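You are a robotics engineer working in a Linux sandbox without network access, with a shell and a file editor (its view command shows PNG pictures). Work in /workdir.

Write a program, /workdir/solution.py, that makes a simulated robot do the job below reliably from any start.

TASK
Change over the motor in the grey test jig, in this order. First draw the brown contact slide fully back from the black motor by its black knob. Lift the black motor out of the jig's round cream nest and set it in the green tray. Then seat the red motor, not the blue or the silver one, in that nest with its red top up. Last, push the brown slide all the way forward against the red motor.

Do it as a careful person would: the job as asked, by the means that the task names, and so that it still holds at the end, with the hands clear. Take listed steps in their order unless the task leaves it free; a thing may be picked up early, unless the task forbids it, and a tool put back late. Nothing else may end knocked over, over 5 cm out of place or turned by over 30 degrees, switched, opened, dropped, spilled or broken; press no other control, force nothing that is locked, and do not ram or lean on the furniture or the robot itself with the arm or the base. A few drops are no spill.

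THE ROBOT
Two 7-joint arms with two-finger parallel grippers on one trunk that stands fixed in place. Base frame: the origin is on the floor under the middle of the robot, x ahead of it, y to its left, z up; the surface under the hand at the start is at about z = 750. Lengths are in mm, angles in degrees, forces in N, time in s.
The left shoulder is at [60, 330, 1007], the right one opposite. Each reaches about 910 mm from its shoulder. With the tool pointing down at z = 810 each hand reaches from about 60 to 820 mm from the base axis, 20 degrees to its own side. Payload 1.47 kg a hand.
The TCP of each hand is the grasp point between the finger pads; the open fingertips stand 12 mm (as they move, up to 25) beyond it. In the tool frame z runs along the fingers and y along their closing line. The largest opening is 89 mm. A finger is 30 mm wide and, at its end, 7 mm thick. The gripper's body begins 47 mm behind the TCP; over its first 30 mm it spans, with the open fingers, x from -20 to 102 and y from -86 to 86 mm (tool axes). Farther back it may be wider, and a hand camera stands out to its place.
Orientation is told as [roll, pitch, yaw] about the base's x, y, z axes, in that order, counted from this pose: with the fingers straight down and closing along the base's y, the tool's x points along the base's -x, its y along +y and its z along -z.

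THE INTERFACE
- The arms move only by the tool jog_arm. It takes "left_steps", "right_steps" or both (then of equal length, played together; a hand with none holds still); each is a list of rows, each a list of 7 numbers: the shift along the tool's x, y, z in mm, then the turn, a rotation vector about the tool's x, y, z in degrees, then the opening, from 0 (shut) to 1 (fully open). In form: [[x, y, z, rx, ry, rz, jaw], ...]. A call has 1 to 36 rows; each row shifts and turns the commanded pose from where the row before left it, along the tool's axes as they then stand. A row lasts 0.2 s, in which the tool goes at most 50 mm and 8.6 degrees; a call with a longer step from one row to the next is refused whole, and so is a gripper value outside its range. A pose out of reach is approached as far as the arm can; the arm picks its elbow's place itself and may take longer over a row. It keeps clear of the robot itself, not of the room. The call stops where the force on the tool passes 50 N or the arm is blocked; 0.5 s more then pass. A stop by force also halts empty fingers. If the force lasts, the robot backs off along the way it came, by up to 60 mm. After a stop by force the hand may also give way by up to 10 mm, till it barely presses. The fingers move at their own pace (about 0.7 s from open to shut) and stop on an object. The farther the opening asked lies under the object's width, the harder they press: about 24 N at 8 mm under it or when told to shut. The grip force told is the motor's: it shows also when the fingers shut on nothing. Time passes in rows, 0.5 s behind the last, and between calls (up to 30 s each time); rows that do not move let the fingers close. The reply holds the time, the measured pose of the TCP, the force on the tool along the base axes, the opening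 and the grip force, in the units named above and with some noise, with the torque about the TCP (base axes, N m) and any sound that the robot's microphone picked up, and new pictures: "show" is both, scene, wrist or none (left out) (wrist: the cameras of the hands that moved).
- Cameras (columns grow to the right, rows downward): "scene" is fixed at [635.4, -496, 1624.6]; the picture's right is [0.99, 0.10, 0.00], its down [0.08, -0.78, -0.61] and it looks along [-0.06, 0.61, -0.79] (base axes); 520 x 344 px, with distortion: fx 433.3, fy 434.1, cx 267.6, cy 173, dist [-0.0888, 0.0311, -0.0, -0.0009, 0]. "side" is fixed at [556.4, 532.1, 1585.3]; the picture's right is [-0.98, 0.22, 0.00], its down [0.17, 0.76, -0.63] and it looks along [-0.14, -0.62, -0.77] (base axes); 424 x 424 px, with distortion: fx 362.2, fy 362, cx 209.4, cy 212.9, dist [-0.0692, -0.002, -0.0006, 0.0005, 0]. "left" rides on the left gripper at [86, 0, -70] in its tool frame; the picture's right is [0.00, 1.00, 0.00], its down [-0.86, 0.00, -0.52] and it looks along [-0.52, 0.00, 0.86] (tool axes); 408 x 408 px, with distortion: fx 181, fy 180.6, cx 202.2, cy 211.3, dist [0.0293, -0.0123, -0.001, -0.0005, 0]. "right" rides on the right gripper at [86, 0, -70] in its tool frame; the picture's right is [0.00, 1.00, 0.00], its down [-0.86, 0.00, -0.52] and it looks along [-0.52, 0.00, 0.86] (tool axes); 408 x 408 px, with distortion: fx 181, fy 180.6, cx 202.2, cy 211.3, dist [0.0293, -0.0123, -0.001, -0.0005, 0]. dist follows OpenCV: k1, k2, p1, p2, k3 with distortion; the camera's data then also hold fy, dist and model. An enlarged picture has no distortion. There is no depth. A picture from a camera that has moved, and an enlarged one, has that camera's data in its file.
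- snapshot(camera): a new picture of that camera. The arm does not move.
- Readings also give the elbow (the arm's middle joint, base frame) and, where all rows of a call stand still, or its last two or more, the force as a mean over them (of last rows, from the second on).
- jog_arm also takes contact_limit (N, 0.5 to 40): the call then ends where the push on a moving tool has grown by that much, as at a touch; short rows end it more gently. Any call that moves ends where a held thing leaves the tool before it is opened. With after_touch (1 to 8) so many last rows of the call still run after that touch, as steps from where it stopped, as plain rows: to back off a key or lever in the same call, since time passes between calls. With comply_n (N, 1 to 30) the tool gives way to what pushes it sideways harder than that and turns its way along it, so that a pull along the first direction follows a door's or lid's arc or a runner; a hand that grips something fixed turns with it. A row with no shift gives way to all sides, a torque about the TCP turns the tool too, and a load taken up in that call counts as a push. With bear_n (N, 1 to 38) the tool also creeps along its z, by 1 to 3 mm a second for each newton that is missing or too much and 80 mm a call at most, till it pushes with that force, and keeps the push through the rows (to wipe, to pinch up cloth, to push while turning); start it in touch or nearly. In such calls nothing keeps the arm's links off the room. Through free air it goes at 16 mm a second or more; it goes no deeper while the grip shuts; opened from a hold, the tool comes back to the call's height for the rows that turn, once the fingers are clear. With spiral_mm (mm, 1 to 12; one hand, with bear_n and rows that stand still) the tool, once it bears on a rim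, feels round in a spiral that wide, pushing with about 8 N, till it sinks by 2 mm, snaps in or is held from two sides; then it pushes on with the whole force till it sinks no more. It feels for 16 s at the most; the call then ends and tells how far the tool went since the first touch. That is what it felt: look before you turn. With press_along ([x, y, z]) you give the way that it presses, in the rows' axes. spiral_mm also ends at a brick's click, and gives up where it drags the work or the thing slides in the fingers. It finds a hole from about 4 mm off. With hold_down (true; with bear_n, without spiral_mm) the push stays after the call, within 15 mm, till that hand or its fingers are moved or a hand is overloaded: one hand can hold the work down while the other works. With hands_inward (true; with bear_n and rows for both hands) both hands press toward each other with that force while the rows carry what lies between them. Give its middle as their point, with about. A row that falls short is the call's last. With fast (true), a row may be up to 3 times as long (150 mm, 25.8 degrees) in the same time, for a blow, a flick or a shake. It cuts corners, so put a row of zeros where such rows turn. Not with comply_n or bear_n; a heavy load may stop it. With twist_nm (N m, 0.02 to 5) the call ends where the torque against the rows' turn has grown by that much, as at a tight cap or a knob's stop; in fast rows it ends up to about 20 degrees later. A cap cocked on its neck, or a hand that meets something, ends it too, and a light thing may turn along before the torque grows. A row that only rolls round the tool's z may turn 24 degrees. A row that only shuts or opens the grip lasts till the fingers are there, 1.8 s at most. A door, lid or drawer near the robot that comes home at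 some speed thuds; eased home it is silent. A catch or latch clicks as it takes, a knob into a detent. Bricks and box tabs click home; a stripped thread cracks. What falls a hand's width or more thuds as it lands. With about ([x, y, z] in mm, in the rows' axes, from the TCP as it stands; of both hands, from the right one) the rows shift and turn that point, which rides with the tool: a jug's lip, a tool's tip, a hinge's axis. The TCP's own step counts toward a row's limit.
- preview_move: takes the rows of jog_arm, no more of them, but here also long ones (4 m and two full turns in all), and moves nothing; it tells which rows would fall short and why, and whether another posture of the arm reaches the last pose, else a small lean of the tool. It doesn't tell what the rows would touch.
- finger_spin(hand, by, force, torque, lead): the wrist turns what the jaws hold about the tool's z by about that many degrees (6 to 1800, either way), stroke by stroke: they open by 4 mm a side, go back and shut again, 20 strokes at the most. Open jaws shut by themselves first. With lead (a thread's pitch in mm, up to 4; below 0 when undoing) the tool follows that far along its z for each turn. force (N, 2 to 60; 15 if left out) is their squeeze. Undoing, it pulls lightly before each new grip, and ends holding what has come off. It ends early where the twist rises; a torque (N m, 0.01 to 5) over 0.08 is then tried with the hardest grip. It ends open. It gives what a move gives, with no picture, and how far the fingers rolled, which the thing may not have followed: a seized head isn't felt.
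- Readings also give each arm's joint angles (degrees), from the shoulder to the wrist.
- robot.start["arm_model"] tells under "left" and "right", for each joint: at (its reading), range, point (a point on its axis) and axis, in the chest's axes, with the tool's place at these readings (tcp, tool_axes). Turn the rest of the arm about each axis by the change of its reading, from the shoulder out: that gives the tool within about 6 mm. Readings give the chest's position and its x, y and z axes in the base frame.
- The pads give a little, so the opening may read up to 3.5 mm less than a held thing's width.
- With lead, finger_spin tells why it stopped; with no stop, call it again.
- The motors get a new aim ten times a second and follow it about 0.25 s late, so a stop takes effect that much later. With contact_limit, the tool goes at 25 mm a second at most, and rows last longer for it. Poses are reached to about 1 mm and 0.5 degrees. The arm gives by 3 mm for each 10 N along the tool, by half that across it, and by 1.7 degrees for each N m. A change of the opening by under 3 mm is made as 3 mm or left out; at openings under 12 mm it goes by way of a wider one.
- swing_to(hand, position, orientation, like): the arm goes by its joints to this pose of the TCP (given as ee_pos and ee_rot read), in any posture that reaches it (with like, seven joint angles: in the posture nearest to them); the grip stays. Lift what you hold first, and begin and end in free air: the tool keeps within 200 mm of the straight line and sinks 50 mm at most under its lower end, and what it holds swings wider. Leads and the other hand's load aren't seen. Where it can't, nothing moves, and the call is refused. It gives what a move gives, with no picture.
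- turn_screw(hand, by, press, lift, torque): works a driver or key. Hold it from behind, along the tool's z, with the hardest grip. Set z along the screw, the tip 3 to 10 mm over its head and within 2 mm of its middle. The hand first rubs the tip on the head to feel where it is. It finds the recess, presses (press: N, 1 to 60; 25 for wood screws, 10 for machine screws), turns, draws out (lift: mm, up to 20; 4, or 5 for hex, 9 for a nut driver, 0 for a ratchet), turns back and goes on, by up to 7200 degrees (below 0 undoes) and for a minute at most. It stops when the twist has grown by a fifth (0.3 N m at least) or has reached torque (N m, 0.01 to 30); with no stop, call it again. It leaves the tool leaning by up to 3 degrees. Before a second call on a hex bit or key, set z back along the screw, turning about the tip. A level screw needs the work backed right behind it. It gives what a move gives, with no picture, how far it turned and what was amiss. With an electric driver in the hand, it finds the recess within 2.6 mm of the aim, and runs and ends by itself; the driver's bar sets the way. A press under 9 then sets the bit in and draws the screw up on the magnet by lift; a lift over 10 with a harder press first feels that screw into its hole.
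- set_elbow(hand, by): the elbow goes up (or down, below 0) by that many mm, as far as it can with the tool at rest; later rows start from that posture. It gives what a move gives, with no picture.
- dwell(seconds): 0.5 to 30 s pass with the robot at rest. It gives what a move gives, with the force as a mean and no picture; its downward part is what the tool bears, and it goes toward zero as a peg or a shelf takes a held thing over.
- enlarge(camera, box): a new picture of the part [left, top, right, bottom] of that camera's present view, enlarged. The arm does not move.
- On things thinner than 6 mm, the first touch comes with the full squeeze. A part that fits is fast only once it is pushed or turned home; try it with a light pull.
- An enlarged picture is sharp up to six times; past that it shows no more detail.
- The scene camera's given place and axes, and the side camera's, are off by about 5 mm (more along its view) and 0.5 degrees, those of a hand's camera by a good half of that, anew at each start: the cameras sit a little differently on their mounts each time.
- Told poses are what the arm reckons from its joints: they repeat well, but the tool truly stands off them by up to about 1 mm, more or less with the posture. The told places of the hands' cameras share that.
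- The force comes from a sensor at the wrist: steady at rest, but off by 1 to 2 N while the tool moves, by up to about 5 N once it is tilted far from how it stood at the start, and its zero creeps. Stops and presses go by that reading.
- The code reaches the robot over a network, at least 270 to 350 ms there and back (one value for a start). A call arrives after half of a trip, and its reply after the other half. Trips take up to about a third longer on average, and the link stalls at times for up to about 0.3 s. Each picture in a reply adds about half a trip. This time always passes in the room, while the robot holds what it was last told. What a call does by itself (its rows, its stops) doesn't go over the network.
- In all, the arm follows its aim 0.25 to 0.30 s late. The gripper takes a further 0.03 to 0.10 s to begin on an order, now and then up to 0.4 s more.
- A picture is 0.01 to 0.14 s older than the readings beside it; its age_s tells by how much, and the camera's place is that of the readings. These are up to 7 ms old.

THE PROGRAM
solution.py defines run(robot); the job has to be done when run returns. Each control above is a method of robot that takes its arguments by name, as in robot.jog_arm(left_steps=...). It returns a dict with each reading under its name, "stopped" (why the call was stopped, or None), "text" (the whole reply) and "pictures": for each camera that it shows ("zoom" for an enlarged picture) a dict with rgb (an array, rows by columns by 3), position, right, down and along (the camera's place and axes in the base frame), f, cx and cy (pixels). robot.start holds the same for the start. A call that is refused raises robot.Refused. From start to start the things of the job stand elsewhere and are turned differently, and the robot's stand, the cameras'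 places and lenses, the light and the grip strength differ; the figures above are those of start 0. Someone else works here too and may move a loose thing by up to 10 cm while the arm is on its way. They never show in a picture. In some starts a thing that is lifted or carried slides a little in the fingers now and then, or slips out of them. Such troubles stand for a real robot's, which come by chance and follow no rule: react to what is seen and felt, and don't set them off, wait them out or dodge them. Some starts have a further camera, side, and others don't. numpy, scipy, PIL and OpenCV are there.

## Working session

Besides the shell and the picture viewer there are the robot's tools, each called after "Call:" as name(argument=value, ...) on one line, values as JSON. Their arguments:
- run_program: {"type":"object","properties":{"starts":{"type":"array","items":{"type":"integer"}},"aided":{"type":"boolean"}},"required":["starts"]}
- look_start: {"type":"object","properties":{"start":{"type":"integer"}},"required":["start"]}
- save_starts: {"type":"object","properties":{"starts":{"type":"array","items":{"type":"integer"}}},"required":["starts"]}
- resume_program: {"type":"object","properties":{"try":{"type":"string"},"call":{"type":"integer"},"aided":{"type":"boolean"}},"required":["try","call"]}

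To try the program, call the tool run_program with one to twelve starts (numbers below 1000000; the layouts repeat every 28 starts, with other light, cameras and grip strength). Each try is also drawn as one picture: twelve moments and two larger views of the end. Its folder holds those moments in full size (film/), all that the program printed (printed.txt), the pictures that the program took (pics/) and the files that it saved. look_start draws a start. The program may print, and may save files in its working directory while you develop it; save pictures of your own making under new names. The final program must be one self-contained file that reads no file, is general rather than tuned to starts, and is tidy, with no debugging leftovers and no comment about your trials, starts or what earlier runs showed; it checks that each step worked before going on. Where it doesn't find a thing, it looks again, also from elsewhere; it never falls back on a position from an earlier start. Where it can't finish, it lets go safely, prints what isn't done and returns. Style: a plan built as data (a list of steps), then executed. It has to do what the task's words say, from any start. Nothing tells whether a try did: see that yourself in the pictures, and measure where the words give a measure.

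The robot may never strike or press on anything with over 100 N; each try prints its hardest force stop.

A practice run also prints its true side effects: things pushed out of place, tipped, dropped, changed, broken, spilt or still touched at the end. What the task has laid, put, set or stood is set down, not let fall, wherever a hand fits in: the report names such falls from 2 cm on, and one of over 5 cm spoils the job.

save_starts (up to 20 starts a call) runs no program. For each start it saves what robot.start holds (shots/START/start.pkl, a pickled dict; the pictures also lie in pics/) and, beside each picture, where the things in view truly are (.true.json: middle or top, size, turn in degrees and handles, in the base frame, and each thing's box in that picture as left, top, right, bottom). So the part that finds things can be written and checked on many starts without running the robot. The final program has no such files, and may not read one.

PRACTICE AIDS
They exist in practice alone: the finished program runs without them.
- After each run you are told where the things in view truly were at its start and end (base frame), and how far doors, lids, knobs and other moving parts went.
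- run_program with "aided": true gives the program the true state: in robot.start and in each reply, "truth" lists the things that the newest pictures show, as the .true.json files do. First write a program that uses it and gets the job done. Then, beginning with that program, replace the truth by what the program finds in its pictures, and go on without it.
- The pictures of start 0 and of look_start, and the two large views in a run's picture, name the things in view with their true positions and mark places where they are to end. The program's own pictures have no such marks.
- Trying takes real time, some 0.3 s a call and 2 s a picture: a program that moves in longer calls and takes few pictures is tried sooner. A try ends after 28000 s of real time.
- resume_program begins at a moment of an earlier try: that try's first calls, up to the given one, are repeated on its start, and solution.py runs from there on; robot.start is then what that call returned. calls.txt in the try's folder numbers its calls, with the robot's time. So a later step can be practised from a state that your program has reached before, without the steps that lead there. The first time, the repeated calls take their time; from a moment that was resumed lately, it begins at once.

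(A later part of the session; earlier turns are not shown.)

Call:
run_program(starts=[40012,41025,42034,43050,44063,45078,46089,47101,48118,49135,50150,51160])

```text
start 40012: the program ran to its end; ended at 325 s after 142 calls; force stops 0; side effects: none; picture: runs/037_start40012/film.png
truly, at the start (base frame, mm): run test jig contact slide middle [515.0, -80.0, 815.0], slid to 36.0 (shut 0.0, open 36.0); nutless brushless motor middle [496.0, -30.0, 802.0], turned -90.0 degrees; tested motor tray top [755.0, -6.0, 754.0], turned -79.0 degrees; nutless brushless motor middle [366.0, 135.0, 758.0], turned -96.0 degrees; run test jig nest top [515.0, -30.0, 797.0], turned -90.0 degrees; run test jig throttle dial middle [410.0, -190.0, 798.0], turned to 0.0 degrees (shut 0.0, open 150.0); motor rotor middle [515.0, -30.0, 817.0], turned to 0.0 degrees (shut 0.0, open 360.0); spare test lead middle [717.0, -260.0, 1117.0], turned -90.0 degrees; spare test lead middle [717.0, -290.0, 1107.0], turned -90.0 degrees; spare test lead middle [717.0, -320.0, 1097.0], turned -90.0 degrees; motor rotor middle [385.0, 133.0, 774.0], turned to 0.0 degrees (shut 0.0, open 360.0); spare test lead middle [717.0, -350.0, 1087.0], turned -90.0 degrees; motor rotor middle [474.0, 129.0, 774.0], turned to 0.0 degrees (shut 0.0, open 360.0); motor rotor middle [472.0, 192.0, 774.0], turned to 0.0 degrees (shut 0.0, open 360.0); untested motor tray middle [410.0, 162.0, 757.0], turned -90.0 degrees; spare test lead middle [717.0, -380.0, 1117.0], turned -90.0 degrees
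truly, at the end (base frame, mm): run test jig contact slide middle [515.0, -80.0, 815.0], slid to 36.0 (shut 0.0, open 36.0); nutless brushless motor middle [764.0, 11.0, 759.0], turned 142.0 degrees; tested motor tray top [755.0, -6.0, 754.0], turned -79.0 degrees; nutless brushless motor middle [497.0, -30.0, 802.0], turned -92.0 degrees; run test jig nest top [515.0, -30.0, 797.0], turned -90.0 degrees; motor rotor middle [472.0, 192.0, 774.0], turned to -0.0 degrees (shut 0.0, open 360.0); nutless brushless motor middle [453.0, 192.0, 758.0], turned -91.0 degrees; untested motor tray middle [410.0, 162.0, 757.0], turned -90.0 degrees; motor rotor middle [474.0, 129.0, 774.0], turned to -0.0 degrees (shut 0.0, open 360.0); nutless brushless motor middle [455.0, 127.0, 758.0], turned -85.0 degrees; motor tray pack middle [458.0, 400.0, 715.0], turned -90.0 degrees; clip lead middle [332.0, -397.0, 729.0]; clip lead middle [321.0, -382.0, 726.0]; run test jig throttle dial middle [410.0, -190.0, 798.0], turned to 0.0 degrees (shut 0.0, open 150.0); clip lead middle [312.0, -370.0, 725.0]; motor rotor middle [516.0, -31.0, 817.0], turned to 1.5 degrees (shut 0.0, open 360.0)
truly, parts that move: run test jig contact slide slides from 0 (shut) to 36 (open) mm: 36 at the start, -0 to 36 on the way, 36 at the end; run test jig throttle dial turns from 0 (shut) to 150 (open) degrees: 0 at the start, 0 to 0 on the way, 0 at the end; motor rotor turns from 0 (shut) to 360 (open) degrees: 0 at the start, 0 to 0.2 on the way, 0.2 at the end; motor rotor turns from 0 (shut) to 360 (open) degrees: 0 at the start, 0 to 0.1 on the way, 0.1 at the end; motor rotor turns from 0 (shut) to 360 (open) degrees: 0 at the start, 0 to 0 on the way, -0 at the end; motor rotor turns from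 0 (shut) to 360 (open) degrees: 0 at the start, 0 to 0 on the way, -0 at the end; motor rotor turns from 0 (shut) to 360 (open) degrees: 0.4 at the start, 0.4 to 0.4 on the way, 0.4 at the end; motor rotor turns from 0 (shut) to 360 (open) degrees: 63.4 at the start, 63.4 to 63.4 on the way, 63.4 at the end
Done: find the jig
Done: draw the slide back
  the black motor does not sit straight in the fingers
Done: set the black motor in the green tray
Done: seat the red motor in the nest
Done: push the slide forward
Done: take the hands clear

start 41025: the program ran to its end; ended at 250 s after 109 calls; force stops 0; side effects: none; picture: runs/037_start41025/film.png
truly, at the start (base frame, mm): run test jig contact slide middle [515.0, -80.0, 815.0], slid to 36.0 (shut 0.0, open 36.0); nutless brushless motor middle [496.0, -30.0, 802.0], turned -90.0 degrees; tested motor tray top [808.0, 78.0, 754.0], turned -36.0 degrees; nutless brushless motor middle [366.0, 135.0, 758.0], turned -96.0 degrees; run test jig nest top [515.0, -30.0, 797.0], turned -90.0 degrees; motor rotor middle [474.0, 129.0, 774.0], turned to 0.0 degrees (shut 0.0, open 360.0); motor rotor middle [472.0, 192.0, 774.0], turned to 0.0 degrees (shut 0.0, open 360.0); motor rotor middle [385.0, 133.0, 774.0], turned to 0.0 degrees (shut 0.0, open 360.0); nutless brushless motor middle [455.0, 127.0, 758.0], turned -84.0 degrees; nutless brushless motor middle [453.0, 192.0, 758.0], turned -91.0 degrees; untested motor tray middle [410.0, 162.0, 757.0], turned -90.0 degrees; motor rotor middle [515.0, -30.0, 817.0], turned to 0.0 degrees (shut 0.0, open 360.0); run test jig throttle dial middle [410.0, -190.0, 798.0], turned to 0.0 degrees (shut 0.0, open 150.0); motor tray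 pack middle [458.0, 400.0, 715.0], turned -90.0 degrees; spare test lead middle [717.0, -260.0, 1117.0], turned -90.0 degrees; spare test lead middle [717.0, -290.0, 1107.0], turned -90.0 degrees
truly, at the end (base frame, mm): run test jig contact slide middle [515.0, -80.0, 815.0], slid to 36.0 (shut 0.0, open 36.0); nutless brushless motor middle [788.0, 69.0, 759.0], turned -65.0 degrees; tested motor tray top [808.0, 78.0, 754.0], turned -37.0 degrees; nutless brushless motor middle [496.0, -30.0, 802.0], turned -92.0 degrees; run test jig nest top [515.0, -30.0, 797.0], turned -90.0 degrees; motor rotor middle [472.0, 192.0, 774.0], turned to -0.0 degrees (shut 0.0, open 360.0); nutless brushless motor middle [453.0, 192.0, 758.0], turned -91.0 degrees; untested motor tray middle [410.0, 162.0, 757.0], turned -90.0 degrees; motor rotor middle [474.0, 129.0, 774.0], turned to -0.0 degrees (shut 0.0, open 360.0); nutless brushless motor middle [455.0, 127.0, 758.0], turned -84.0 degrees; motor tray pack middle [458.0, 400.0, 715.0], turned -90.0 degrees; clip lead middle [332.0, -396.0, 729.0]; clip lead middle [321.0, -382.0, 726.0]; run test jig throttle dial middle [410.0, -190.0, 798.0], turned to 0.0 degrees (shut 0.0, open 150.0); clip lead middle [312.0, -369.0, 725.0]; motor rotor middle [515.0, -30.0, 817.0], turned to 0.8 degrees (shut 0.0, open 360.0)
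truly, parts that move: run test jig contact slide slides from 0 (shut) to 36 (open) mm: 36 at the start, -0 to 36 on the way, 36 at the end; motor rotor turns from 0 (shut) to 360 (open) degrees: 0 at the start, 0 to 0 on the way, -0 at the end; motor rotor turns from 0 (shut) to 360 (open) degrees: 0 at the start, 0 to 0 on the way, -0 at the end; motor rotor turns from 0 (shut) to 360 (open) degrees: 0 at the start, 0 to 0 on the way, 0 at the end; motor rotor turns from 0 (shut) to 360 (open) degrees: 0 at the start, 0 to 0.8 on the way, 0.8 at the end; run test jig throttle dial turns from 0 (shut) to 150 (open) degrees: 0 at the start, 0 to 0 on the way, 0 at the end; motor rotor turns from 0 (shut) to 360 (open) degrees: 0 at the start, 0 to 0 on the way, 0 at the end; motor rotor turns from 0 (shut) to 360 (open) degrees: 0 at the start, 0 to 0 on the way, 0 at the end
Done: find the jig
Done: draw the slide back
Done: set the black motor in the green tray
Done: seat the red motor in the nest
Done: push the slide forward
Done: take the hands clear

start 42034: the program ran to its end; ended at 265 s after 115 calls; force stops 0; side effects: none; picture: runs/037_start42034/film.png
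truly, at the start (base frame, mm): run test jig contact slide middle [565.0, -30.0, 815.0], slid to 36.0 (shut 0.0, open 36.0); nutless brushless motor middle [546.0, 20.0, 802.0], turned -90.0 degrees; tested motor tray top [846.0, -9.0, 754.0], turned -26.0 degrees; nutless brushless motor middle [416.0, 185.0, 758.0], turned -96.0 degrees; run test jig nest top [565.0, 20.0, 797.0], turned -90.0 degrees; run test jig throttle dial middle [460.0, -140.0, 798.0], turned to 0.0 degrees (shut 0.0, open 150.0); motor rotor middle [435.0, 183.0, 774.0], turned to 0.0 degrees (shut 0.0, open 360.0); motor rotor middle [524.0, 179.0, 774.0], turned to 0.0 degrees (shut 0.0, open 360.0); untested motor tray middle [460.0, 212.0, 757.0], turned -90.0 degrees; motor rotor middle [522.0, 242.0, 774.0], turned to 0.0 degrees (shut 0.0, open 360.0); motor rotor middle [565.0, 20.0, 817.0], turned to 0.0 degrees (shut 0.0, open 360.0); nutless brushless motor middle [505.0, 177.0, 758.0], turned -85.0 degrees; nutless brushless motor middle [503.0, 242.0, 758.0], turned -91.0 degrees; spare test lead middle [767.0, -210.0, 1117.0], turned -90.0 degrees; spare test lead middle [767.0, -240.0, 1107.0], turned -90.0 degrees; clip lead middle [362.0, -320.0, 725.0]
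truly, at the end (base frame, mm): run test jig contact slide middle [565.0, -30.0, 815.0], slid to 36.0 (shut 0.0, open 36.0); nutless brushless motor middle [828.0, -6.0, 759.0], turned -86.0 degrees; tested motor tray top [846.0, -9.0, 754.0], turned -26.0 degrees; nutless brushless motor middle [546.0, 21.0, 802.0], turned -92.0 degrees; run test jig nest top [565.0, 20.0, 797.0], turned -90.0 degrees; untested motor tray middle [460.0, 212.0, 757.0], turned -90.0 degrees; motor rotor middle [522.0, 242.0, 774.0], turned to -0.0 degrees (shut 0.0, open 360.0); motor rotor middle [524.0, 179.0, 774.0], turned to -0.0 degrees (shut 0.0, open 360.0); nutless brushless motor middle [503.0, 242.0, 758.0], turned -91.0 degrees; nutless brushless motor middle [505.0, 177.0, 758.0], turned -85.0 degrees; clip lead middle [382.0, -347.0, 729.0]; clip lead middle [371.0, -332.0, 726.0]; motor rotor middle [565.0, 20.0, 817.0], turned to -0.1 degrees (shut 0.0, open 360.0); motor tray pack middle [508.0, 450.0, 715.0], turned -90.0 degrees; clip lead middle [362.0, -320.0, 725.0]; run test jig throttle dial middle [460.0, -140.0, 798.0], turned to 0.0 degrees (shut 0.0, open 150.0)
truly, parts that move: run test jig contact slide slides from 0 (shut) to 36 (open) mm: 36 at the start, -0 to 36 on the way, 36 at the end; run test jig throttle dial turns from 0 (shut) to 150 (open) degrees: 0 at the start, 0 to 0 on the way, 0 at the end; motor rotor turns from 0 (shut) to 360 (open) degrees: 0 at the start, 0 to 0 on the way, 0 at the end; motor rotor turns from 0 (shut) to 360 (open) degrees: 0 at the start, 0 to 0 on the way, -0 at the end; motor rotor turns from 0 (shut) to 360 (open) degrees: 0 at the start, 0 to 0 on the way, -0 at the end; motor rotor turns from 0 (shut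) to 360 (open) degrees: 0 at the start, -0.1 to 0 on the way, -0.1 at the end; motor rotor turns from 0 (shut) to 360 (open) degrees: 0 at the start, 0 to 0 on the way, 0 at the end; motor rotor turns from 0 (shut) to 360 (open) degrees: 0 at the start, 0 to 0 on the way, 0 at the end
Done: find the jig
Done: draw the slide back
Done: set the black motor in the green tray
Done: seat the red motor in the nest
Done: push the slide forward
Done: take the hands clear

start 43050: the program ran to its end; ended at 246 s after 108 calls; force stops 0; side effects: none; picture: runs/037_start43050/film.png
truly, at the start (base frame, mm): run test jig contact slide middle [515.0, -80.0, 815.0], slid to 36.0 (shut 0.0, open 36.0); nutless brushless motor middle [496.0, -30.0, 802.0], turned -90.0 degrees; tested motor tray top [807.0, 90.0, 754.0], turned 106.0 degrees; nutless brushless motor middle [366.0, 135.0, 758.0], turned -96.0 degrees; run test jig nest top [515.0, -30.0, 797.0], turned -90.0 degrees; run test jig throttle dial middle [410.0, -190.0, 798.0], turned to 0.0 degrees (shut 0.0, open 150.0); motor rotor middle [515.0, -30.0, 817.0], turned to 0.0 degrees (shut 0.0, open 360.0); motor rotor middle [385.0, 133.0, 774.0], turned to 0.0 degrees (shut 0.0, open 360.0); motor rotor middle [472.0, 192.0, 774.0], turned to 0.0 degrees (shut 0.0, open 360.0); motor rotor middle [474.0, 129.0, 774.0], turned to 0.0 degrees (shut 0.0, open 360.0); untested motor tray middle [410.0, 162.0, 757.0], turned -90.0 degrees; spare test lead middle [717.0, -260.0, 1117.0], turned -90.0 degrees; nutless brushless motor middle [453.0, 192.0, 758.0], turned -91.0 degrees; nutless brushless motor middle [455.0, 127.0, 758.0], turned -85.0 degrees; spare test lead middle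 [717.0, -290.0, 1107.0], turned -90.0 degrees; spare test lead middle [717.0, -320.0, 1097.0], turned -90.0 degrees
truly, at the end (base frame, mm): run test jig contact slide middle [515.0, -80.0, 815.0], slid to 36.0 (shut 0.0, open 36.0); nutless brushless motor middle [788.0, 85.0, 759.0], turned -74.0 degrees; tested motor tray top [807.0, 90.0, 754.0], turned 106.0 degrees; nutless brushless motor middle [497.0, -29.0, 802.0], turned -93.0 degrees; run test jig nest top [515.0, -30.0, 797.0], turned -90.0 degrees; motor rotor middle [472.0, 192.0, 774.0], turned to 0.0 degrees (shut 0.0, open 360.0); nutless brushless motor middle [453.0, 192.0, 758.0], turned -91.0 degrees; untested motor tray middle [410.0, 162.0, 757.0], turned -90.0 degrees; motor rotor middle [474.0, 129.0, 774.0], turned to 0.0 degrees (shut 0.0, open 360.0); nutless brushless motor middle [455.0, 127.0, 758.0], turned -85.0 degrees; motor tray pack middle [458.0, 400.0, 715.0], turned -90.0 degrees; clip lead middle [332.0, -397.0, 729.0]; clip lead middle [321.0, -382.0, 726.0]; run test jig throttle dial middle [410.0, -190.0, 798.0], turned to 0.0 degrees (shut 0.0, open 150.0); clip lead middle [312.0, -370.0, 725.0]; motor rotor middle [516.0, -30.0, 817.0], turned to 1.5 degrees (shut 0.0, open 360.0)
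truly, parts that move: run test jig contact slide slides from 0 (shut) to 36 (open) mm: 36 at the start, -0 to 36 on the way, 36 at the end; run test jig throttle dial turns from 0 (shut) to 150 (open) degrees: 0 at the start, 0 to 0 on the way, 0 at the end; motor rotor turns from 0 (shut) to 360 (open) degrees: 0 at the start, 0 to 0 on the way, 0 at the end; motor rotor turns from 0 (shut) to 360 (open) degrees: 0 at the start, 0 to 0 on the way, -0 at the end; motor rotor turns from 0 (shut) to 360 (open) degrees: 0 at the start, 0 to 0 on the way, 0 at the end; motor rotor turns from 0 (shut) to 360 (open) degrees: 0 at the start, 0 to 0 on the way, 0 at the end; motor rotor turns from 0 (shut) to 360 (open) degrees: 0.3 at the start, 0.3 to 0.3 on the way, 0.3 at the end; motor rotor turns from 0 (shut) to 360 (open) degrees: 0.3 at the start, -0.1 to 0.3 on the way, -0.1 at the end
Done: find the jig
Done: draw the slide back
Done: set the black motor in the green tray
Done: seat the red motor in the nest
Done: push the slide forward
Done: take the hands clear

start 44063: the program ran to its end; ended at 249 s after 112 calls; force stops 0; side effects: none; picture: runs/037_start44063/film.png
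truly, at the start (base frame, mm): run test jig contact slide middle [565.0, -80.0, 815.0], slid to 36.0 (shut 0.0, open 36.0); nutless brushless motor middle [546.0, -30.0, 802.0], turned -90.0 degrees; tested motor tray top [815.0, 72.0, 754.0], turned 98.0 degrees; nutless brushless motor middle [416.0, 135.0, 758.0], turned -96.0 degrees; run test jig nest top [565.0, -30.0, 797.0], turned -90.0 degrees; run test jig throttle dial middle [460.0, -190.0, 798.0], turned to 0.0 degrees (shut 0.0, open 150.0); motor rotor middle [565.0, -30.0, 817.0], turned to 0.0 degrees (shut 0.0, open 360.0); motor rotor middle [435.0, 133.0, 774.0], turned to 0.0 degrees (shut 0.0, open 360.0); clip lead middle [362.0, -370.0, 725.0]; untested motor tray middle [460.0, 162.0, 757.0], turned -90.0 degrees; motor rotor middle [524.0, 129.0, 774.0], turned to 0.0 degrees (shut 0.0, open 360.0); clip lead middle [371.0, -382.0, 726.0]; motor rotor middle [522.0, 192.0, 774.0], turned to 0.0 degrees (shut 0.0, open 360.0); clip lead middle [382.0, -397.0, 729.0]; nutless brushless motor middle [505.0, 127.0, 758.0], turned -85.0 degrees; nutless brushless motor middle [503.0, 192.0, 758.0], turned -91.0 degrees
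truly, at the end (base frame, mm): run test jig contact slide middle [565.0, -80.0, 815.0], slid to 36.0 (shut 0.0, open 36.0); nutless brushless motor middle [795.0, 66.0, 759.0], turned -67.0 degrees; tested motor tray top [815.0, 72.0, 754.0], turned 98.0 degrees; nutless brushless motor middle [547.0, -30.0, 802.0], turned -90.0 degrees; run test jig nest top [565.0, -30.0, 797.0], turned -90.0 degrees; motor rotor middle [522.0, 192.0, 774.0], turned to -0.0 degrees (shut 0.0, open 360.0); untested motor tray middle [460.0, 162.0, 757.0], turned -90.0 degrees; nutless brushless motor middle [503.0, 192.0, 758.0], turned -91.0 degrees; motor rotor middle [524.0, 129.0, 774.0], turned to -0.0 degrees (shut 0.0, open 360.0); nutless brushless motor middle [505.0, 127.0, 758.0], turned -85.0 degrees; motor tray pack middle [508.0, 400.0, 715.0], turned -90.0 degrees; clip lead middle [382.0, -397.0, 729.0]; clip lead middle [371.0, -382.0, 726.0]; clip lead middle [362.0, -370.0, 725.0]; run test jig throttle dial middle [460.0, -190.0, 798.0], turned to 0.0 degrees (shut 0.0, open 150.0); motor rotor middle [565.0, -30.0, 817.0], turned to -0.9 degrees (shut 0.0, open 360.0)
truly, parts that move: run test jig contact slide slides from 0 (shut) to 36 (open) mm: 36 at the start, -0 to 36 on the way, 36 at the end; run test jig throttle dial turns from 0 (shut) to 150 (open) degrees: 0 at the start, 0 to 0 on the way, 0 at the end; motor rotor turns from 0 (shut) to 360 (open) degrees: 0 at the start, -0.9 to 0.1 on the way, -0.9 at the end; motor rotor turns from 0 (shut) to 360 (open) degrees: 0 at the start, 0 to 0 on the way, 0 at the end; motor rotor turns from 0 (shut) to 360 (open) degrees: 0 at the start, 0 to 0 on the way, -0 at the end; motor rotor turns from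 0 (shut) to 360 (open) degrees: 0 at the start, 0 to 0 on the way, -0 at the end; motor rotor turns from 0 (shut) to 360 (open) degrees: 0.1 at the start, 0.1 to 0.1 on the way, 0.1 at the end; motor rotor turns from 0 (shut) to 360 (open) degrees: 0.1 at the start, 0.1 to 0.1 on the way, 0.1 at the end
Done: find the jig
Done: draw the slide back
  the black motor has slid down 3 mm in the fingers
Done: set the black motor in the green tray
Done: seat the red motor in the nest
Done: push the slide forward
Done: take the hands clear

start 45078: the program ran to its end; ended at 243 s after 107 calls; force stops 0; side effects: none; picture: runs/037_start45078/film.png
truly, at the start (base frame, mm): run test jig contact slide middle [565.0, -80.0, 815.0], slid to 36.0 (shut 0.0, open 36.0); nutless brushless motor middle [546.0, -30.0, 802.0], turned -90.0 degrees; tested motor tray top [792.0, -18.0, 754.0], turned -90.0 degrees; nutless brushless motor middle [416.0, 135.0, 758.0], turned -96.0 degrees; run test jig nest top [565.0, -30.0, 797.0], turned -90.0 degrees; run test jig throttle dial middle [460.0, -190.0, 798.0], turned to 0.0 degrees (shut 0.0, open 150.0); motor rotor middle [435.0, 133.0, 774.0], turned to 0.0 degrees (shut 0.0, open 360.0); motor rotor middle [522.0, 192.0, 774.0], turned to 0.0 degrees (shut 0.0, open 360.0); motor rotor middle [524.0, 129.0, 774.0], turned to 0.0 degrees (shut 0.0, open 360.0); motor rotor middle [565.0, -30.0, 817.0], turned to 0.0 degrees (shut 0.0, open 360.0); untested motor tray middle [460.0, 162.0, 757.0], turned -90.0 degrees; nutless brushless motor middle [503.0, 192.0, 758.0], turned -91.0 degrees; nutless brushless motor middle [505.0, 127.0, 758.0], turned -85.0 degrees; spare test lead middle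 [767.0, -260.0, 1117.0], turned -90.0 degrees; spare test lead middle [767.0, -290.0, 1107.0], turned -90.0 degrees; spare test lead middle [767.0, -320.0, 1097.0], turned -90.0 degrees
truly, at the end (base frame, mm): run test jig contact slide middle [565.0, -80.0, 815.0], slid to 36.0 (shut 0.0, open 36.0); nutless brushless motor middle [773.0, -19.0, 759.0], turned -75.0 degrees; tested motor tray top [792.0, -18.0, 754.0], turned -90.0 degrees; nutless brushless motor middle [547.0, -30.0, 802.0], turned -92.0 degrees; run test jig nest top [565.0, -30.0, 797.0], turned -90.0 degrees; motor rotor middle [522.0, 192.0, 774.0], turned to -0.0 degrees (shut 0.0, open 360.0); untested motor tray middle [460.0, 162.0, 757.0], turned -90.0 degrees; nutless brushless motor middle [503.0, 192.0, 758.0], turned -91.0 degrees; motor rotor middle [524.0, 129.0, 774.0], turned to 0.0 degrees (shut 0.0, open 360.0); nutless brushless motor middle [505.0, 127.0, 758.0], turned -85.0 degrees; motor tray pack middle [508.0, 400.0, 715.0], turned -90.0 degrees; clip lead middle [382.0, -397.0, 729.0]; clip lead middle [371.0, -382.0, 726.0]; clip lead middle [362.0, -370.0, 725.0]; run test jig throttle dial middle [460.0, -190.0, 798.0], turned to 0.0 degrees (shut 0.0, open 150.0); motor rotor middle [566.0, -31.0, 817.0], turned to 0.6 degrees (shut 0.0, open 360.0)
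truly, parts that move: run test jig contact slide slides from 0 (shut) to 36 (open) mm: 36 at the start, -0 to 36 on the way, 36 at the end; run test jig throttle dial turns from 0 (shut) to 150 (open) degrees: 0 at the start, 0 to 0 on the way, 0 at the end; motor rotor turns from 0 (shut) to 360 (open) degrees: 0 at the start, 0 to 0 on the way, 0 at the end; motor rotor turns from 0 (shut) to 360 (open) degrees: 0 at the start, 0 to 0 on the way, -0 at the end; motor rotor turns from 0 (shut) to 360 (open) degrees: 0 at the start, 0 to 0 on the way, 0 at the end; motor rotor turns from 0 (shut) to 360 (open) degrees: 0 at the start, 0 to 0 on the way, 0 at the end; motor rotor turns from 0 (shut) to 360 (open) degrees: 0 at the start, 0 to 0 on the way, 0 at the end; motor rotor turns from 0 (shut) to 360 (open) degrees: -0.2 at the start, -0.2 to -0.2 on the way, -0.2 at the end
Done: find the jig
Done: draw the slide back
Done: set the black motor in the green tray
Done: seat the red motor in the nest
Done: push the slide forward
Done: take the hands clear

start 46089: the program ran to its end; ended at 247 s after 110 calls; force stops 0; side effects: none; picture: runs/037_start46089/film.png
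truly, at the start (base frame, mm): run test jig contact slide middle [565.0, -80.0, 815.0], slid to 36.0 (shut 0.0, open 36.0); nutless brushless motor middle [546.0, -30.0, 802.0], turned -90.0 degrees; tested motor tray top [828.0, -52.0, 754.0], turned 117.0 degrees; nutless brushless motor middle [416.0, 135.0, 758.0], turned -96.0 degrees; run test jig nest top [565.0, -30.0, 797.0], turned -90.0 degrees; motor rotor middle [435.0, 133.0, 774.0], turned to 0.0 degrees (shut 0.0, open 360.0); motor rotor middle [524.0, 129.0, 774.0], turned to 0.0 degrees (shut 0.0, open 360.0); motor rotor middle [522.0, 192.0, 774.0], turned to 0.0 degrees (shut 0.0, open 360.0); untested motor tray middle [460.0, 162.0, 757.0], turned -90.0 degrees; run test jig throttle dial middle [460.0, -190.0, 798.0], turned to 0.0 degrees (shut 0.0, open 150.0); nutless brushless motor middle [505.0, 127.0, 758.0], turned -85.0 degrees; nutless brushless motor middle [503.0, 192.0, 758.0], turned -91.0 degrees; motor rotor middle [565.0, -30.0, 817.0], turned to 0.0 degrees (shut 0.0, open 360.0); spare test lead middle [767.0, -260.0, 1117.0], turned -90.0 degrees; spare test lead middle [767.0, -290.0, 1107.0], turned -90.0 degrees; motor tray pack middle [508.0, 400.0, 715.0], turned -90.0 degrees
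truly, at the end (base frame, mm): run test jig contact slide middle [565.0, -80.0, 815.0], slid to 36.0 (shut 0.0, open 36.0); nutless brushless motor middle [810.0, -54.0, 759.0], turned -78.0 degrees; tested motor tray top [828.0, -52.0, 754.0], turned 117.0 degrees; nutless brushless motor middle [547.0, -31.0, 802.0], turned -91.0 degrees; run test jig nest top [565.0, -30.0, 797.0], turned -90.0 degrees; motor rotor middle [522.0, 192.0, 774.0], turned to -0.0 degrees (shut 0.0, open 360.0); untested motor tray middle [460.0, 162.0, 757.0], turned -90.0 degrees; nutless brushless motor middle [503.0, 192.0, 758.0], turned -91.0 degrees; motor rotor middle [524.0, 129.0, 774.0], turned to 0.0 degrees (shut 0.0, open 360.0); nutless brushless motor middle [505.0, 127.0, 758.0], turned -85.0 degrees; motor tray pack middle [508.0, 400.0, 715.0], turned -90.0 degrees; clip lead middle [382.0, -397.0, 729.0]; clip lead middle [371.0, -382.0, 726.0]; clip lead middle [362.0, -370.0, 725.0]; run test jig throttle dial middle [460.0, -190.0, 798.0], turned to 0.0 degrees (shut 0.0, open 150.0); motor rotor middle [566.0, -31.0, 817.0], turned to -0.1 degrees (shut 0.0, open 360.0)
truly, parts that move: run test jig contact slide slides from 0 (shut) to 36 (open) mm: 36 at the start, -0 to 36 on the way, 36 at the end; motor rotor turns from 0 (shut) to 360 (open) degrees: 0 at the start, 0 to 0 on the way, -0 at the end; motor rotor turns from 0 (shut) to 360 (open) degrees: 0 at the start, 0 to 0 on the way, 0 at the end; motor rotor turns from 0 (shut) to 360 (open) degrees: 0 at the start, 0 to 0 on the way, -0 at the end; run test jig throttle dial turns from 0 (shut) to 150 (open) degrees: 0 at the start, 0 to 0 on the way, 0 at the end; motor rotor turns from 0 (shut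) to 360 (open) degrees: 0 at the start, 0 to 0.3 on the way, 0.3 at the end; motor rotor turns from 0 (shut) to 360 (open) degrees: 0.3 at the start, 0.3 to 0.3 on the way, 0.3 at the end; motor rotor turns from 0 (shut) to 360 (open) degrees: 0.3 at the start, 0.3 to 0.3 on the way, 0.3 at the end
Done: find the jig
Done: draw the slide back
Done: set the black motor in the green tray
Done: seat the red motor in the nest
Done: push the slide forward
Done: take the hands clear

start 47101: the program ran to its end; ended at 252 s after 106 calls; force stops 0; side effects: none; picture: runs/037_start47101/film.png
truly, at the start (base frame, mm): run test jig contact slide middle [515.0, -80.0, 815.0], slid to 36.0 (shut 0.0, open 36.0); nutless brushless motor middle [496.0, -30.0, 802.0], turned -90.0 degrees; tested motor tray top [808.0, 78.0, 754.0], turned -37.0 degrees; nutless brushless motor middle [366.0, 135.0, 758.0], turned -96.0 degrees; run test jig nest top [515.0, -30.0, 797.0], turned -90.0 degrees; run test jig throttle dial middle [410.0, -190.0, 798.0], turned to 0.0 degrees (shut 0.0, open 150.0); motor rotor middle [515.0, -30.0, 817.0], turned to 0.0 degrees (shut 0.0, open 360.0); motor rotor middle [385.0, 133.0, 774.0], turned to 0.0 degrees (shut 0.0, open 360.0); spare test lead middle [717.0, -260.0, 1117.0], turned -90.0 degrees; motor rotor middle [474.0, 129.0, 774.0], turned to 0.0 degrees (shut 0.0, open 360.0); spare test lead middle [717.0, -290.0, 1107.0], turned -90.0 degrees; motor rotor middle [472.0, 192.0, 774.0], turned to 0.0 degrees (shut 0.0, open 360.0); untested motor tray middle [410.0, 162.0, 757.0], turned -90.0 degrees; spare test lead middle [717.0, -320.0, 1097.0], turned -90.0 degrees; nutless brushless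 motor middle [455.0, 127.0, 758.0], turned -85.0 degrees; nutless brushless motor middle [453.0, 192.0, 758.0], turned -91.0 degrees
truly, at the end (base frame, mm): run test jig contact slide middle [515.0, -80.0, 815.0], slid to 36.0 (shut 0.0, open 36.0); nutless brushless motor middle [788.0, 69.0, 759.0], turned -66.0 degrees; tested motor tray top [808.0, 78.0, 754.0], turned -37.0 degrees; nutless brushless motor middle [497.0, -30.0, 802.0], turned -93.0 degrees; run test jig nest top [515.0, -30.0, 797.0], turned -90.0 degrees; motor rotor middle [472.0, 192.0, 774.0], turned to -0.0 degrees (shut 0.0, open 360.0); nutless brushless motor middle [453.0, 192.0, 758.0], turned -91.0 degrees; untested motor tray middle [410.0, 162.0, 757.0], turned -90.0 degrees; motor rotor middle [474.0, 129.0, 774.0], turned to -0.0 degrees (shut 0.0, open 360.0); nutless brushless motor middle [455.0, 127.0, 758.0], turned -85.0 degrees; motor tray pack middle [458.0, 400.0, 715.0], turned -90.0 degrees; clip lead middle [332.0, -397.0, 729.0]; clip lead middle [321.0, -382.0, 726.0]; run test jig throttle dial middle [410.0, -190.0, 798.0], turned to 0.0 degrees (shut 0.0, open 150.0); clip lead middle [312.0, -370.0, 725.0]; motor rotor middle [516.0, -31.0, 817.0], turned to 1.7 degrees (shut 0.0, open 360.0)
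truly, parts that move: run test jig contact slide slides from 0 (shut) to 36 (open) mm: 36 at the start, -0 to 36 on the way, 36 at the end; run test jig throttle dial turns from 0 (shut) to 150 (open) degrees: 0 at the start, 0 to 0 on the way, 0 at the end; motor rotor turns from 0 (shut) to 360 (open) degrees: 0 at the start, 0 to 0.2 on the way, 0.2 at the end; motor rotor turns from 0 (shut) to 360 (open) degrees: 0 at the start, 0 to 0 on the way, 0 at the end; motor rotor turns from 0 (shut) to 360 (open) degrees: 0 at the start, 0 to 0 on the way, -0 at the end; motor rotor turns from 0 (shut) to 360 (open) degrees: 0 at the start, 0 to 0 on the way, -0 at the end; motor rotor turns from 0 (shut) to 360 (open) degrees: 0.2 at the start, 0.2 to 0.2 on the way, 0.2 at the end; motor rotor turns from 0 (shut) to 360 (open) degrees: 0.2 at the start, 0.2 to 0.2 on the way, 0.2 at the end
Done: find the jig
Done: draw the slide back
Done: set the black motor in the green tray
Done: seat the red motor in the nest
Done: push the slide forward
Done: take the hands clear

start 48118: the program ran to its end; ended at 238 s after 106 calls; force stops 0; side effects: none; picture: runs/037_start48118/film.png
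truly, at the start (base frame, mm): run test jig contact slide middle [515.0, -80.0, 815.0], slid to 36.0 (shut 0.0, open 36.0); nutless brushless motor middle [496.0, -30.0, 802.0], turned -90.0 degrees; tested motor tray top [807.0, 90.0, 754.0], turned 106.0 degrees; nutless brushless motor middle [366.0, 135.0, 758.0], turned -96.0 degrees; run test jig nest top [515.0, -30.0, 797.0], turned -90.0 degrees; run test jig throttle dial middle [410.0, -190.0, 798.0], turned to 0.0 degrees (shut 0.0, open 150.0); motor rotor middle [474.0, 129.0, 774.0], turned to 0.0 degrees (shut 0.0, open 360.0); motor rotor middle [385.0, 133.0, 774.0], turned to 0.0 degrees (shut 0.0, open 360.0); motor rotor middle [472.0, 192.0, 774.0], turned to 0.0 degrees (shut 0.0, open 360.0); nutless brushless motor middle [455.0, 127.0, 758.0], turned -85.0 degrees; motor rotor middle [515.0, -30.0, 817.0], turned to 0.0 degrees (shut 0.0, open 360.0); nutless brushless motor middle [453.0, 192.0, 758.0], turned -91.0 degrees; untested motor tray middle [410.0, 162.0, 757.0], turned -90.0 degrees; spare test lead middle [717.0, -260.0, 1117.0], turned -90.0 degrees; spare test lead middle [717.0, -290.0, 1107.0], turned -90.0 degrees; spare test lead middle [717.0, -320.0, 1097.0], turned -90.0 degrees
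truly, at the end (base frame, mm): run test jig contact slide middle [515.0, -80.0, 815.0], slid to 36.0 (shut 0.0, open 36.0); nutless brushless motor middle [788.0, 84.0, 759.0], turned -75.0 degrees; tested motor tray top [807.0, 90.0, 754.0], turned 106.0 degrees; nutless brushless motor middle [497.0, -30.0, 802.0], turned -91.0 degrees; run test jig nest top [515.0, -30.0, 797.0], turned -90.0 degrees; motor rotor middle [472.0, 192.0, 774.0], turned to 0.0 degrees (shut 0.0, open 360.0); nutless brushless motor middle [453.0, 192.0, 758.0], turned -91.0 degrees; untested motor tray middle [410.0, 162.0, 757.0], turned -90.0 degrees; motor rotor middle [474.0, 129.0, 774.0], turned to 0.0 degrees (shut 0.0, open 360.0); nutless brushless motor middle [455.0, 127.0, 758.0], turned -85.0 degrees; motor tray pack middle [458.0, 400.0, 715.0], turned -90.0 degrees; clip lead middle [332.0, -397.0, 729.0]; clip lead middle [321.0, -382.0, 726.0]; run test jig throttle dial middle [410.0, -190.0, 798.0], turned to 0.0 degrees (shut 0.0, open 150.0); clip lead middle [312.0, -370.0, 725.0]; motor rotor middle [516.0, -31.0, 817.0], turned to 1.7 degrees (shut 0.0, open 360.0)
truly, parts that move: run test jig contact slide slides from 0 (shut) to 36 (open) mm: 36 at the start, -0 to 36 on the way, 36 at the end; run test jig throttle dial turns from 0 (shut) to 150 (open) degrees: 0 at the start, 0 to 0 on the way, 0 at the end; motor rotor turns from 0 (shut) to 360 (open) degrees: 0 at the start, 0 to 0 on the way, 0 at the end; motor rotor turns from 0 (shut) to 360 (open) degrees: 0 at the start, 0 to 0 on the way, 0 at the end; motor rotor turns from 0 (shut) to 360 (open) degrees: 0 at the start, 0 to 0 on the way, 0 at the end; motor rotor turns from 0 (shut) to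 360 (open) degrees: 0 at the start, 0 to 0.2 on the way, 0.2 at the end; motor rotor turns from 0 (shut) to 360 (open) degrees: 0.2 at the start, 0.2 to 0.2 on the way, 0.2 at the end; motor rotor turns from 0 (shut) to 360 (open) degrees: 0.2 at the start, 0.2 to 0.2 on the way, 0.2 at the end
Done: find the jig
Done: draw the slide back
Done: set the black motor in the green tray
Done: seat the red motor in the nest
Done: push the slide forward
Done: take the hands clear

start 49135: the program ran to its end; ended at 329 s after 154 calls; force stops 0; side effects: none; picture: runs/037_start49135/film.png
truly, at the start (base frame, mm): run test jig contact slide middle [565.0, -80.0, 815.0], slid to 36.0 (shut 0.0, open 36.0); nutless brushless motor middle [546.0, -30.0, 802.0], turned -90.0 degrees; tested motor tray top [819.0, -50.0, 754.0], turned 158.0 degrees; nutless brushless motor middle [416.0, 135.0, 758.0], turned -96.0 degrees; run test jig nest top [565.0, -30.0, 797.0], turned -90.0 degrees; motor rotor middle [435.0, 133.0, 774.0], turned to 0.0 degrees (shut 0.0, open 360.0); run test jig throttle dial middle [460.0, -190.0, 798.0], turned to 0.0 degrees (shut 0.0, open 150.0); motor rotor middle [524.0, 129.0, 774.0], turned to 0.0 degrees (shut 0.0, open 360.0); motor rotor middle [522.0, 192.0, 774.0], turned to 0.0 degrees (shut 0.0, open 360.0); untested motor tray middle [460.0, 162.0, 757.0], turned -90.0 degrees; nutless brushless motor middle [505.0, 127.0, 758.0], turned -85.0 degrees; motor rotor middle [565.0, -30.0, 817.0], turned to 0.0 degrees (shut 0.0, open 360.0); nutless brushless motor middle [503.0, 192.0, 758.0], turned -91.0 degrees; clip lead middle [362.0, -370.0, 725.0]; clip lead middle [371.0, -382.0, 726.0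]; clip lead middle [382.0, -397.0, 729.0]
truly, at the end (base frame, mm): run test jig contact slide middle [565.0, -80.0, 815.0], slid to 36.0 (shut 0.0, open 36.0); nutless brushless motor middle [800.0, -50.0, 759.0], turned -80.0 degrees; tested motor tray top [819.0, -50.0, 754.0], turned 158.0 degrees; nutless brushless motor middle [546.0, -30.0, 802.0], turned -92.0 degrees; run test jig nest top [565.0, -30.0, 797.0], turned -90.0 degrees; motor rotor middle [522.0, 192.0, 774.0], turned to -0.0 degrees (shut 0.0, open 360.0); untested motor tray middle [460.0, 162.0, 757.0], turned -90.0 degrees; nutless brushless motor middle [503.0, 192.0, 758.0], turned -91.0 degrees; motor rotor middle [524.0, 129.0, 774.0], turned to -0.0 degrees (shut 0.0, open 360.0); nutless brushless motor middle [505.0, 127.0, 758.0], turned -85.0 degrees; motor tray pack middle [508.0, 400.0, 715.0], turned -90.0 degrees; clip lead middle [382.0, -397.0, 729.0]; clip lead middle [371.0, -382.0, 726.0]; clip lead middle [362.0, -370.0, 725.0]; run test jig throttle dial middle [460.0, -190.0, 798.0], turned to 0.0 degrees (shut 0.0, open 150.0); motor rotor middle [565.0, -30.0, 817.0], turned to 5.2 degrees (shut 0.0, open 360.0)
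truly, parts that move: run test jig contact slide slides from 0 (shut) to 36 (open) mm: 36 at the start, -0 to 36 on the way, 36 at the end; motor rotor turns from 0 (shut) to 360 (open) degrees: 0 at the start, 0 to 0 on the way, -0 at the end; run test jig throttle dial turns from 0 (shut) to 150 (open) degrees: 0 at the start, 0 to 0 on the way, 0 at the end; motor rotor turns from 0 (shut) to 360 (open) degrees: 0 at the start, 0 to 0 on the way, -0 at the end; motor rotor turns from 0 (shut) to 360 (open) degrees: 0 at the start, 0 to 0 on the way, -0 at the end; motor rotor turns from 0 (shut) to 360 (open) degrees: 0 at the start, 0 to 5.2 on the way, 5.2 at the end; motor rotor turns from 0 (shut) to 360 (open) degrees: -0.6 at the start, -0.6 to -0.6 on the way, -0.6 at the end; motor rotor turns from 0 (shut) to 360 (open) degrees: -0.6 at the start, -0.6 to -0.6 on the way, -0.6 at the end
Done: find the jig
Done: draw the slide back
Done: set the black motor in the green tray
  the red motor has slid down 4 mm in the fingers
  the red motor does not sit in the nest
Done: seat the red motor in the nest
Done: push the slide forward
Done: take the hands clear

start 50150: the program ran to its end; ended at 257 s after 115 calls; force stops 0; side effects: none; picture: runs/037_start50150/film.png
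truly, at the start (base frame, mm): run test jig contact slide middle [565.0, -80.0, 815.0], slid to 36.0 (shut 0.0, open 36.0); nutless brushless motor middle [546.0, -30.0, 802.0], turned -90.0 degrees; tested motor tray top [792.0, -50.0, 754.0], turned 77.0 degrees; nutless brushless motor middle [416.0, 135.0, 758.0], turned -96.0 degrees; run test jig nest top [565.0, -30.0, 797.0], turned -90.0 degrees; motor rotor middle [435.0, 133.0, 774.0], turned to 0.0 degrees (shut 0.0, open 360.0); run test jig throttle dial middle [460.0, -190.0, 798.0], turned to 0.0 degrees (shut 0.0, open 150.0); motor rotor middle [524.0, 129.0, 774.0], turned to 0.0 degrees (shut 0.0, open 360.0); untested motor tray middle [460.0, 162.0, 757.0], turned -90.0 degrees; motor rotor middle [565.0, -30.0, 817.0], turned to 0.0 degrees (shut 0.0, open 360.0); motor rotor middle [522.0, 192.0, 774.0], turned to 0.0 degrees (shut 0.0, open 360.0); nutless brushless motor middle [505.0, 127.0, 758.0], turned -84.0 degrees; nutless brushless motor middle [503.0, 192.0, 758.0], turned -91.0 degrees; spare test lead middle [767.0, -260.0, 1117.0], turned -90.0 degrees; spare test lead middle [767.0, -290.0, 1107.0], turned -90.0 degrees; spare test lead middle [767.0, -320.0, 1097.0], turned -90.0 degrees
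truly, at the end (base frame, mm): run test jig contact slide middle [565.0, -80.0, 815.0], slid to 36.0 (shut 0.0, open 36.0); nutless brushless motor middle [772.0, -46.0, 759.0], turned -90.0 degrees; tested motor tray top [792.0, -50.0, 754.0], turned 77.0 degrees; nutless brushless motor middle [547.0, -29.0, 802.0], turned -91.0 degrees; run test jig nest top [565.0, -30.0, 797.0], turned -90.0 degrees; motor rotor middle [522.0, 192.0, 774.0], turned to 0.0 degrees (shut 0.0, open 360.0); untested motor tray middle [460.0, 162.0, 757.0], turned -90.0 degrees; nutless brushless motor middle [503.0, 192.0, 758.0], turned -91.0 degrees; motor rotor middle [524.0, 129.0, 774.0], turned to 0.0 degrees (shut 0.0, open 360.0); nutless brushless motor middle [505.0, 127.0, 758.0], turned -84.0 degrees; motor tray pack middle [508.0, 400.0, 715.0], turned -90.0 degrees; clip lead middle [382.0, -396.0, 729.0]; clip lead middle [371.0, -382.0, 726.0]; clip lead middle [362.0, -369.0, 725.0]; run test jig throttle dial middle [460.0, -190.0, 798.0], turned to 0.0 degrees (shut 0.0, open 150.0); motor rotor middle [566.0, -29.0, 817.0], turned to -0.7 degrees (shut 0.0, open 360.0)
truly, parts that move: run test jig contact slide slides from 0 (shut) to 36 (open) mm: 36 at the start, -0 to 36 on the way, 36 at the end; motor rotor turns from 0 (shut) to 360 (open) degrees: 0 at the start, 0 to 0 on the way, 0 at the end; run test jig throttle dial turns from 0 (shut) to 150 (open) degrees: 0 at the start, 0 to 0 on the way, 0 at the end; motor rotor turns from 0 (shut) to 360 (open) degrees: 0 at the start, 0 to 0 on the way, 0 at the end; motor rotor turns from 0 (shut) to 360 (open) degrees: 0 at the start, 0 to 0.1 on the way, 0.1 at the end; motor rotor turns from 0 (shut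) to 360 (open) degrees: 0 at the start, 0 to 0 on the way, 0 at the end; motor rotor turns from 0 (shut) to 360 (open) degrees: 0.1 at the start, 0.1 to 0.1 on the way, 0.1 at the end; motor rotor turns from 0 (shut) to 360 (open) degrees: 0.1 at the start, 0.1 to 0.1 on the way, 0.1 at the end
Done: find the jig
Done: draw the slide back
Done: set the black motor in the green tray
Done: seat the red motor in the nest
Done: push the slide forward
Done: take the hands clear

start 51160: the program ran to its end; ended at 260 s after 114 calls; force stops 0; side effects: none; picture: runs/037_start51160/film.png
truly, at the start (base frame, mm): run test jig contact slide middle [615.0, -80.0, 815.0], slid to 36.0 (shut 0.0, open 36.0); nutless brushless motor middle [596.0, -30.0, 802.0], turned -90.0 degrees; tested motor tray top [885.0, 92.0, 754.0], turned -39.0 degrees; nutless brushless motor middle [466.0, 135.0, 758.0], turned -96.0 degrees; run test jig nest top [615.0, -30.0, 797.0], turned -90.0 degrees; run test jig throttle dial middle [510.0, -190.0, 798.0], turned to 0.0 degrees (shut 0.0, open 150.0); motor rotor middle [485.0, 133.0, 774.0], turned to 0.0 degrees (shut 0.0, open 360.0); untested motor tray middle [510.0, 162.0, 757.0], turned -90.0 degrees; motor rotor middle [574.0, 129.0, 774.0], turned to 0.0 degrees (shut 0.0, open 360.0); motor rotor middle [572.0, 192.0, 774.0], turned to 0.0 degrees (shut 0.0, open 360.0); nutless brushless motor middle [555.0, 127.0, 758.0], turned -85.0 degrees; nutless brushless motor middle [553.0, 192.0, 758.0], turned -91.0 degrees; motor rotor middle [615.0, -30.0, 817.0], turned to 0.0 degrees (shut 0.0, open 360.0); clip lead middle [412.0, -370.0, 725.0]; clip lead middle [421.0, -382.0, 726.0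]; clip lead middle [432.0, -397.0, 729.0]
truly, at the end (base frame, mm): run test jig contact slide middle [615.0, -80.0, 815.0], slid to 36.0 (shut 0.0, open 36.0); nutless brushless motor middle [866.0, 85.0, 759.0], turned -68.0 degrees; tested motor tray top [885.0, 92.0, 754.0], turned -39.0 degrees; nutless brushless motor middle [597.0, -31.0, 802.0], turned -88.0 degrees; run test jig nest top [615.0, -30.0, 797.0], turned -90.0 degrees; untested motor tray middle [510.0, 162.0, 757.0], turned -90.0 degrees; motor rotor middle [572.0, 192.0, 774.0], turned to 0.0 degrees (shut 0.0, open 360.0); nutless brushless motor middle [553.0, 192.0, 758.0], turned -91.0 degrees; motor rotor middle [574.0, 129.0, 774.0], turned to 0.0 degrees (shut 0.0, open 360.0); nutless brushless motor middle [555.0, 127.0, 758.0], turned -85.0 degrees; motor tray pack middle [558.0, 400.0, 715.0], turned -90.0 degrees; clip lead middle [412.0, -370.0, 725.0]; clip lead middle [421.0, -382.0, 726.0]; clip lead middle [432.0, -397.0, 729.0]; run test jig throttle dial middle [510.0, -190.0, 798.0], turned to 0.0 degrees (shut 0.0, open 150.0); motor rotor middle [616.0, -30.0, 817.0], turned to -1.2 degrees (shut 0.0, open 360.0)
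truly, parts that move: run test jig contact slide slides from 0 (shut) to 36 (open) mm: 36 at the start, -0 to 36 on the way, 36 at the end; run test jig throttle dial turns from 0 (shut) to 150 (open) degrees: 0 at the start, 0 to 0 on the way, 0 at the end; motor rotor turns from 0 (shut) to 360 (open) degrees: 0 at the start, 0 to 0 on the way, -0 at the end; motor rotor turns from 0 (shut) to 360 (open) degrees: 0 at the start, 0 to 0 on the way, 0 at the end; motor rotor turns from 0 (shut) to 360 (open) degrees: 0 at the start, 0 to 0 on the way, 0 at the end; motor rotor turns from 0 (shut) to 360 (open) degrees: 0 at the start, 0 to 0.3 on the way, 0.3 at the end; motor rotor turns from 0 (shut) to 360 (open) degrees: 0.3 at the start, 0.3 to 0.3 on the way, 0.3 at the end; motor rotor turns from 0 (shut) to 360 (open) degrees: 0.3 at the start, 0.3 to 0.3 on the way, 0.3 at the end
Done: find the jig
Done: draw the slide back
Done: set the black motor in the green tray
Done: seat the red motor in the nest
Done: push the slide forward
Done: take the hands clear
```

```bash
cd /workdir && cmp solution.py runs/037_start40012/solution.py && echo "solution.py is the one that ran" && cp solution.py dev/solution_v7_12of12.py && rm -rf dev/src_v7 && cp -r src dev/src_v7; cat > /tmp/m.py <<'E'
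import glob
from PIL import Image, ImageDraw
def sheet(ps,W,cols,out):
    im=Image.new('RGB',(cols*W,-(-len(ps)//cols)*W))
    for i,p in enumerate(ps):
        t=Image.open(p).convert('RGB').resize((W,W))
        ImageDraw.Draw(t).text((4,4),p[14:],fill='yellow')
        im.paste(t,(i%cols*W,i//cols*W))
    im.save(out)
runs=sorted(glob.glob('runs/037_start*'))
sheet([sorted(glob.glob(r+'/pics/*_zoom.png'))[-1] for r in runs],320,4,'/tmp/ends.png')
a=sorted(glob.glob('runs/037_start40012/pics/*_zoom.png')); b=sorted(glob.glob('runs/037_start49135/pics/*_zoom.png'))
print(len(a),len(b))
sheet(a[8:18],300,5,'/tmp/a.png'); sheet(b[16:26],300,5,'/tmp/b.png')
E
python /tmp/m.py
```

```text
solution.py is the one that ran
28 31
```

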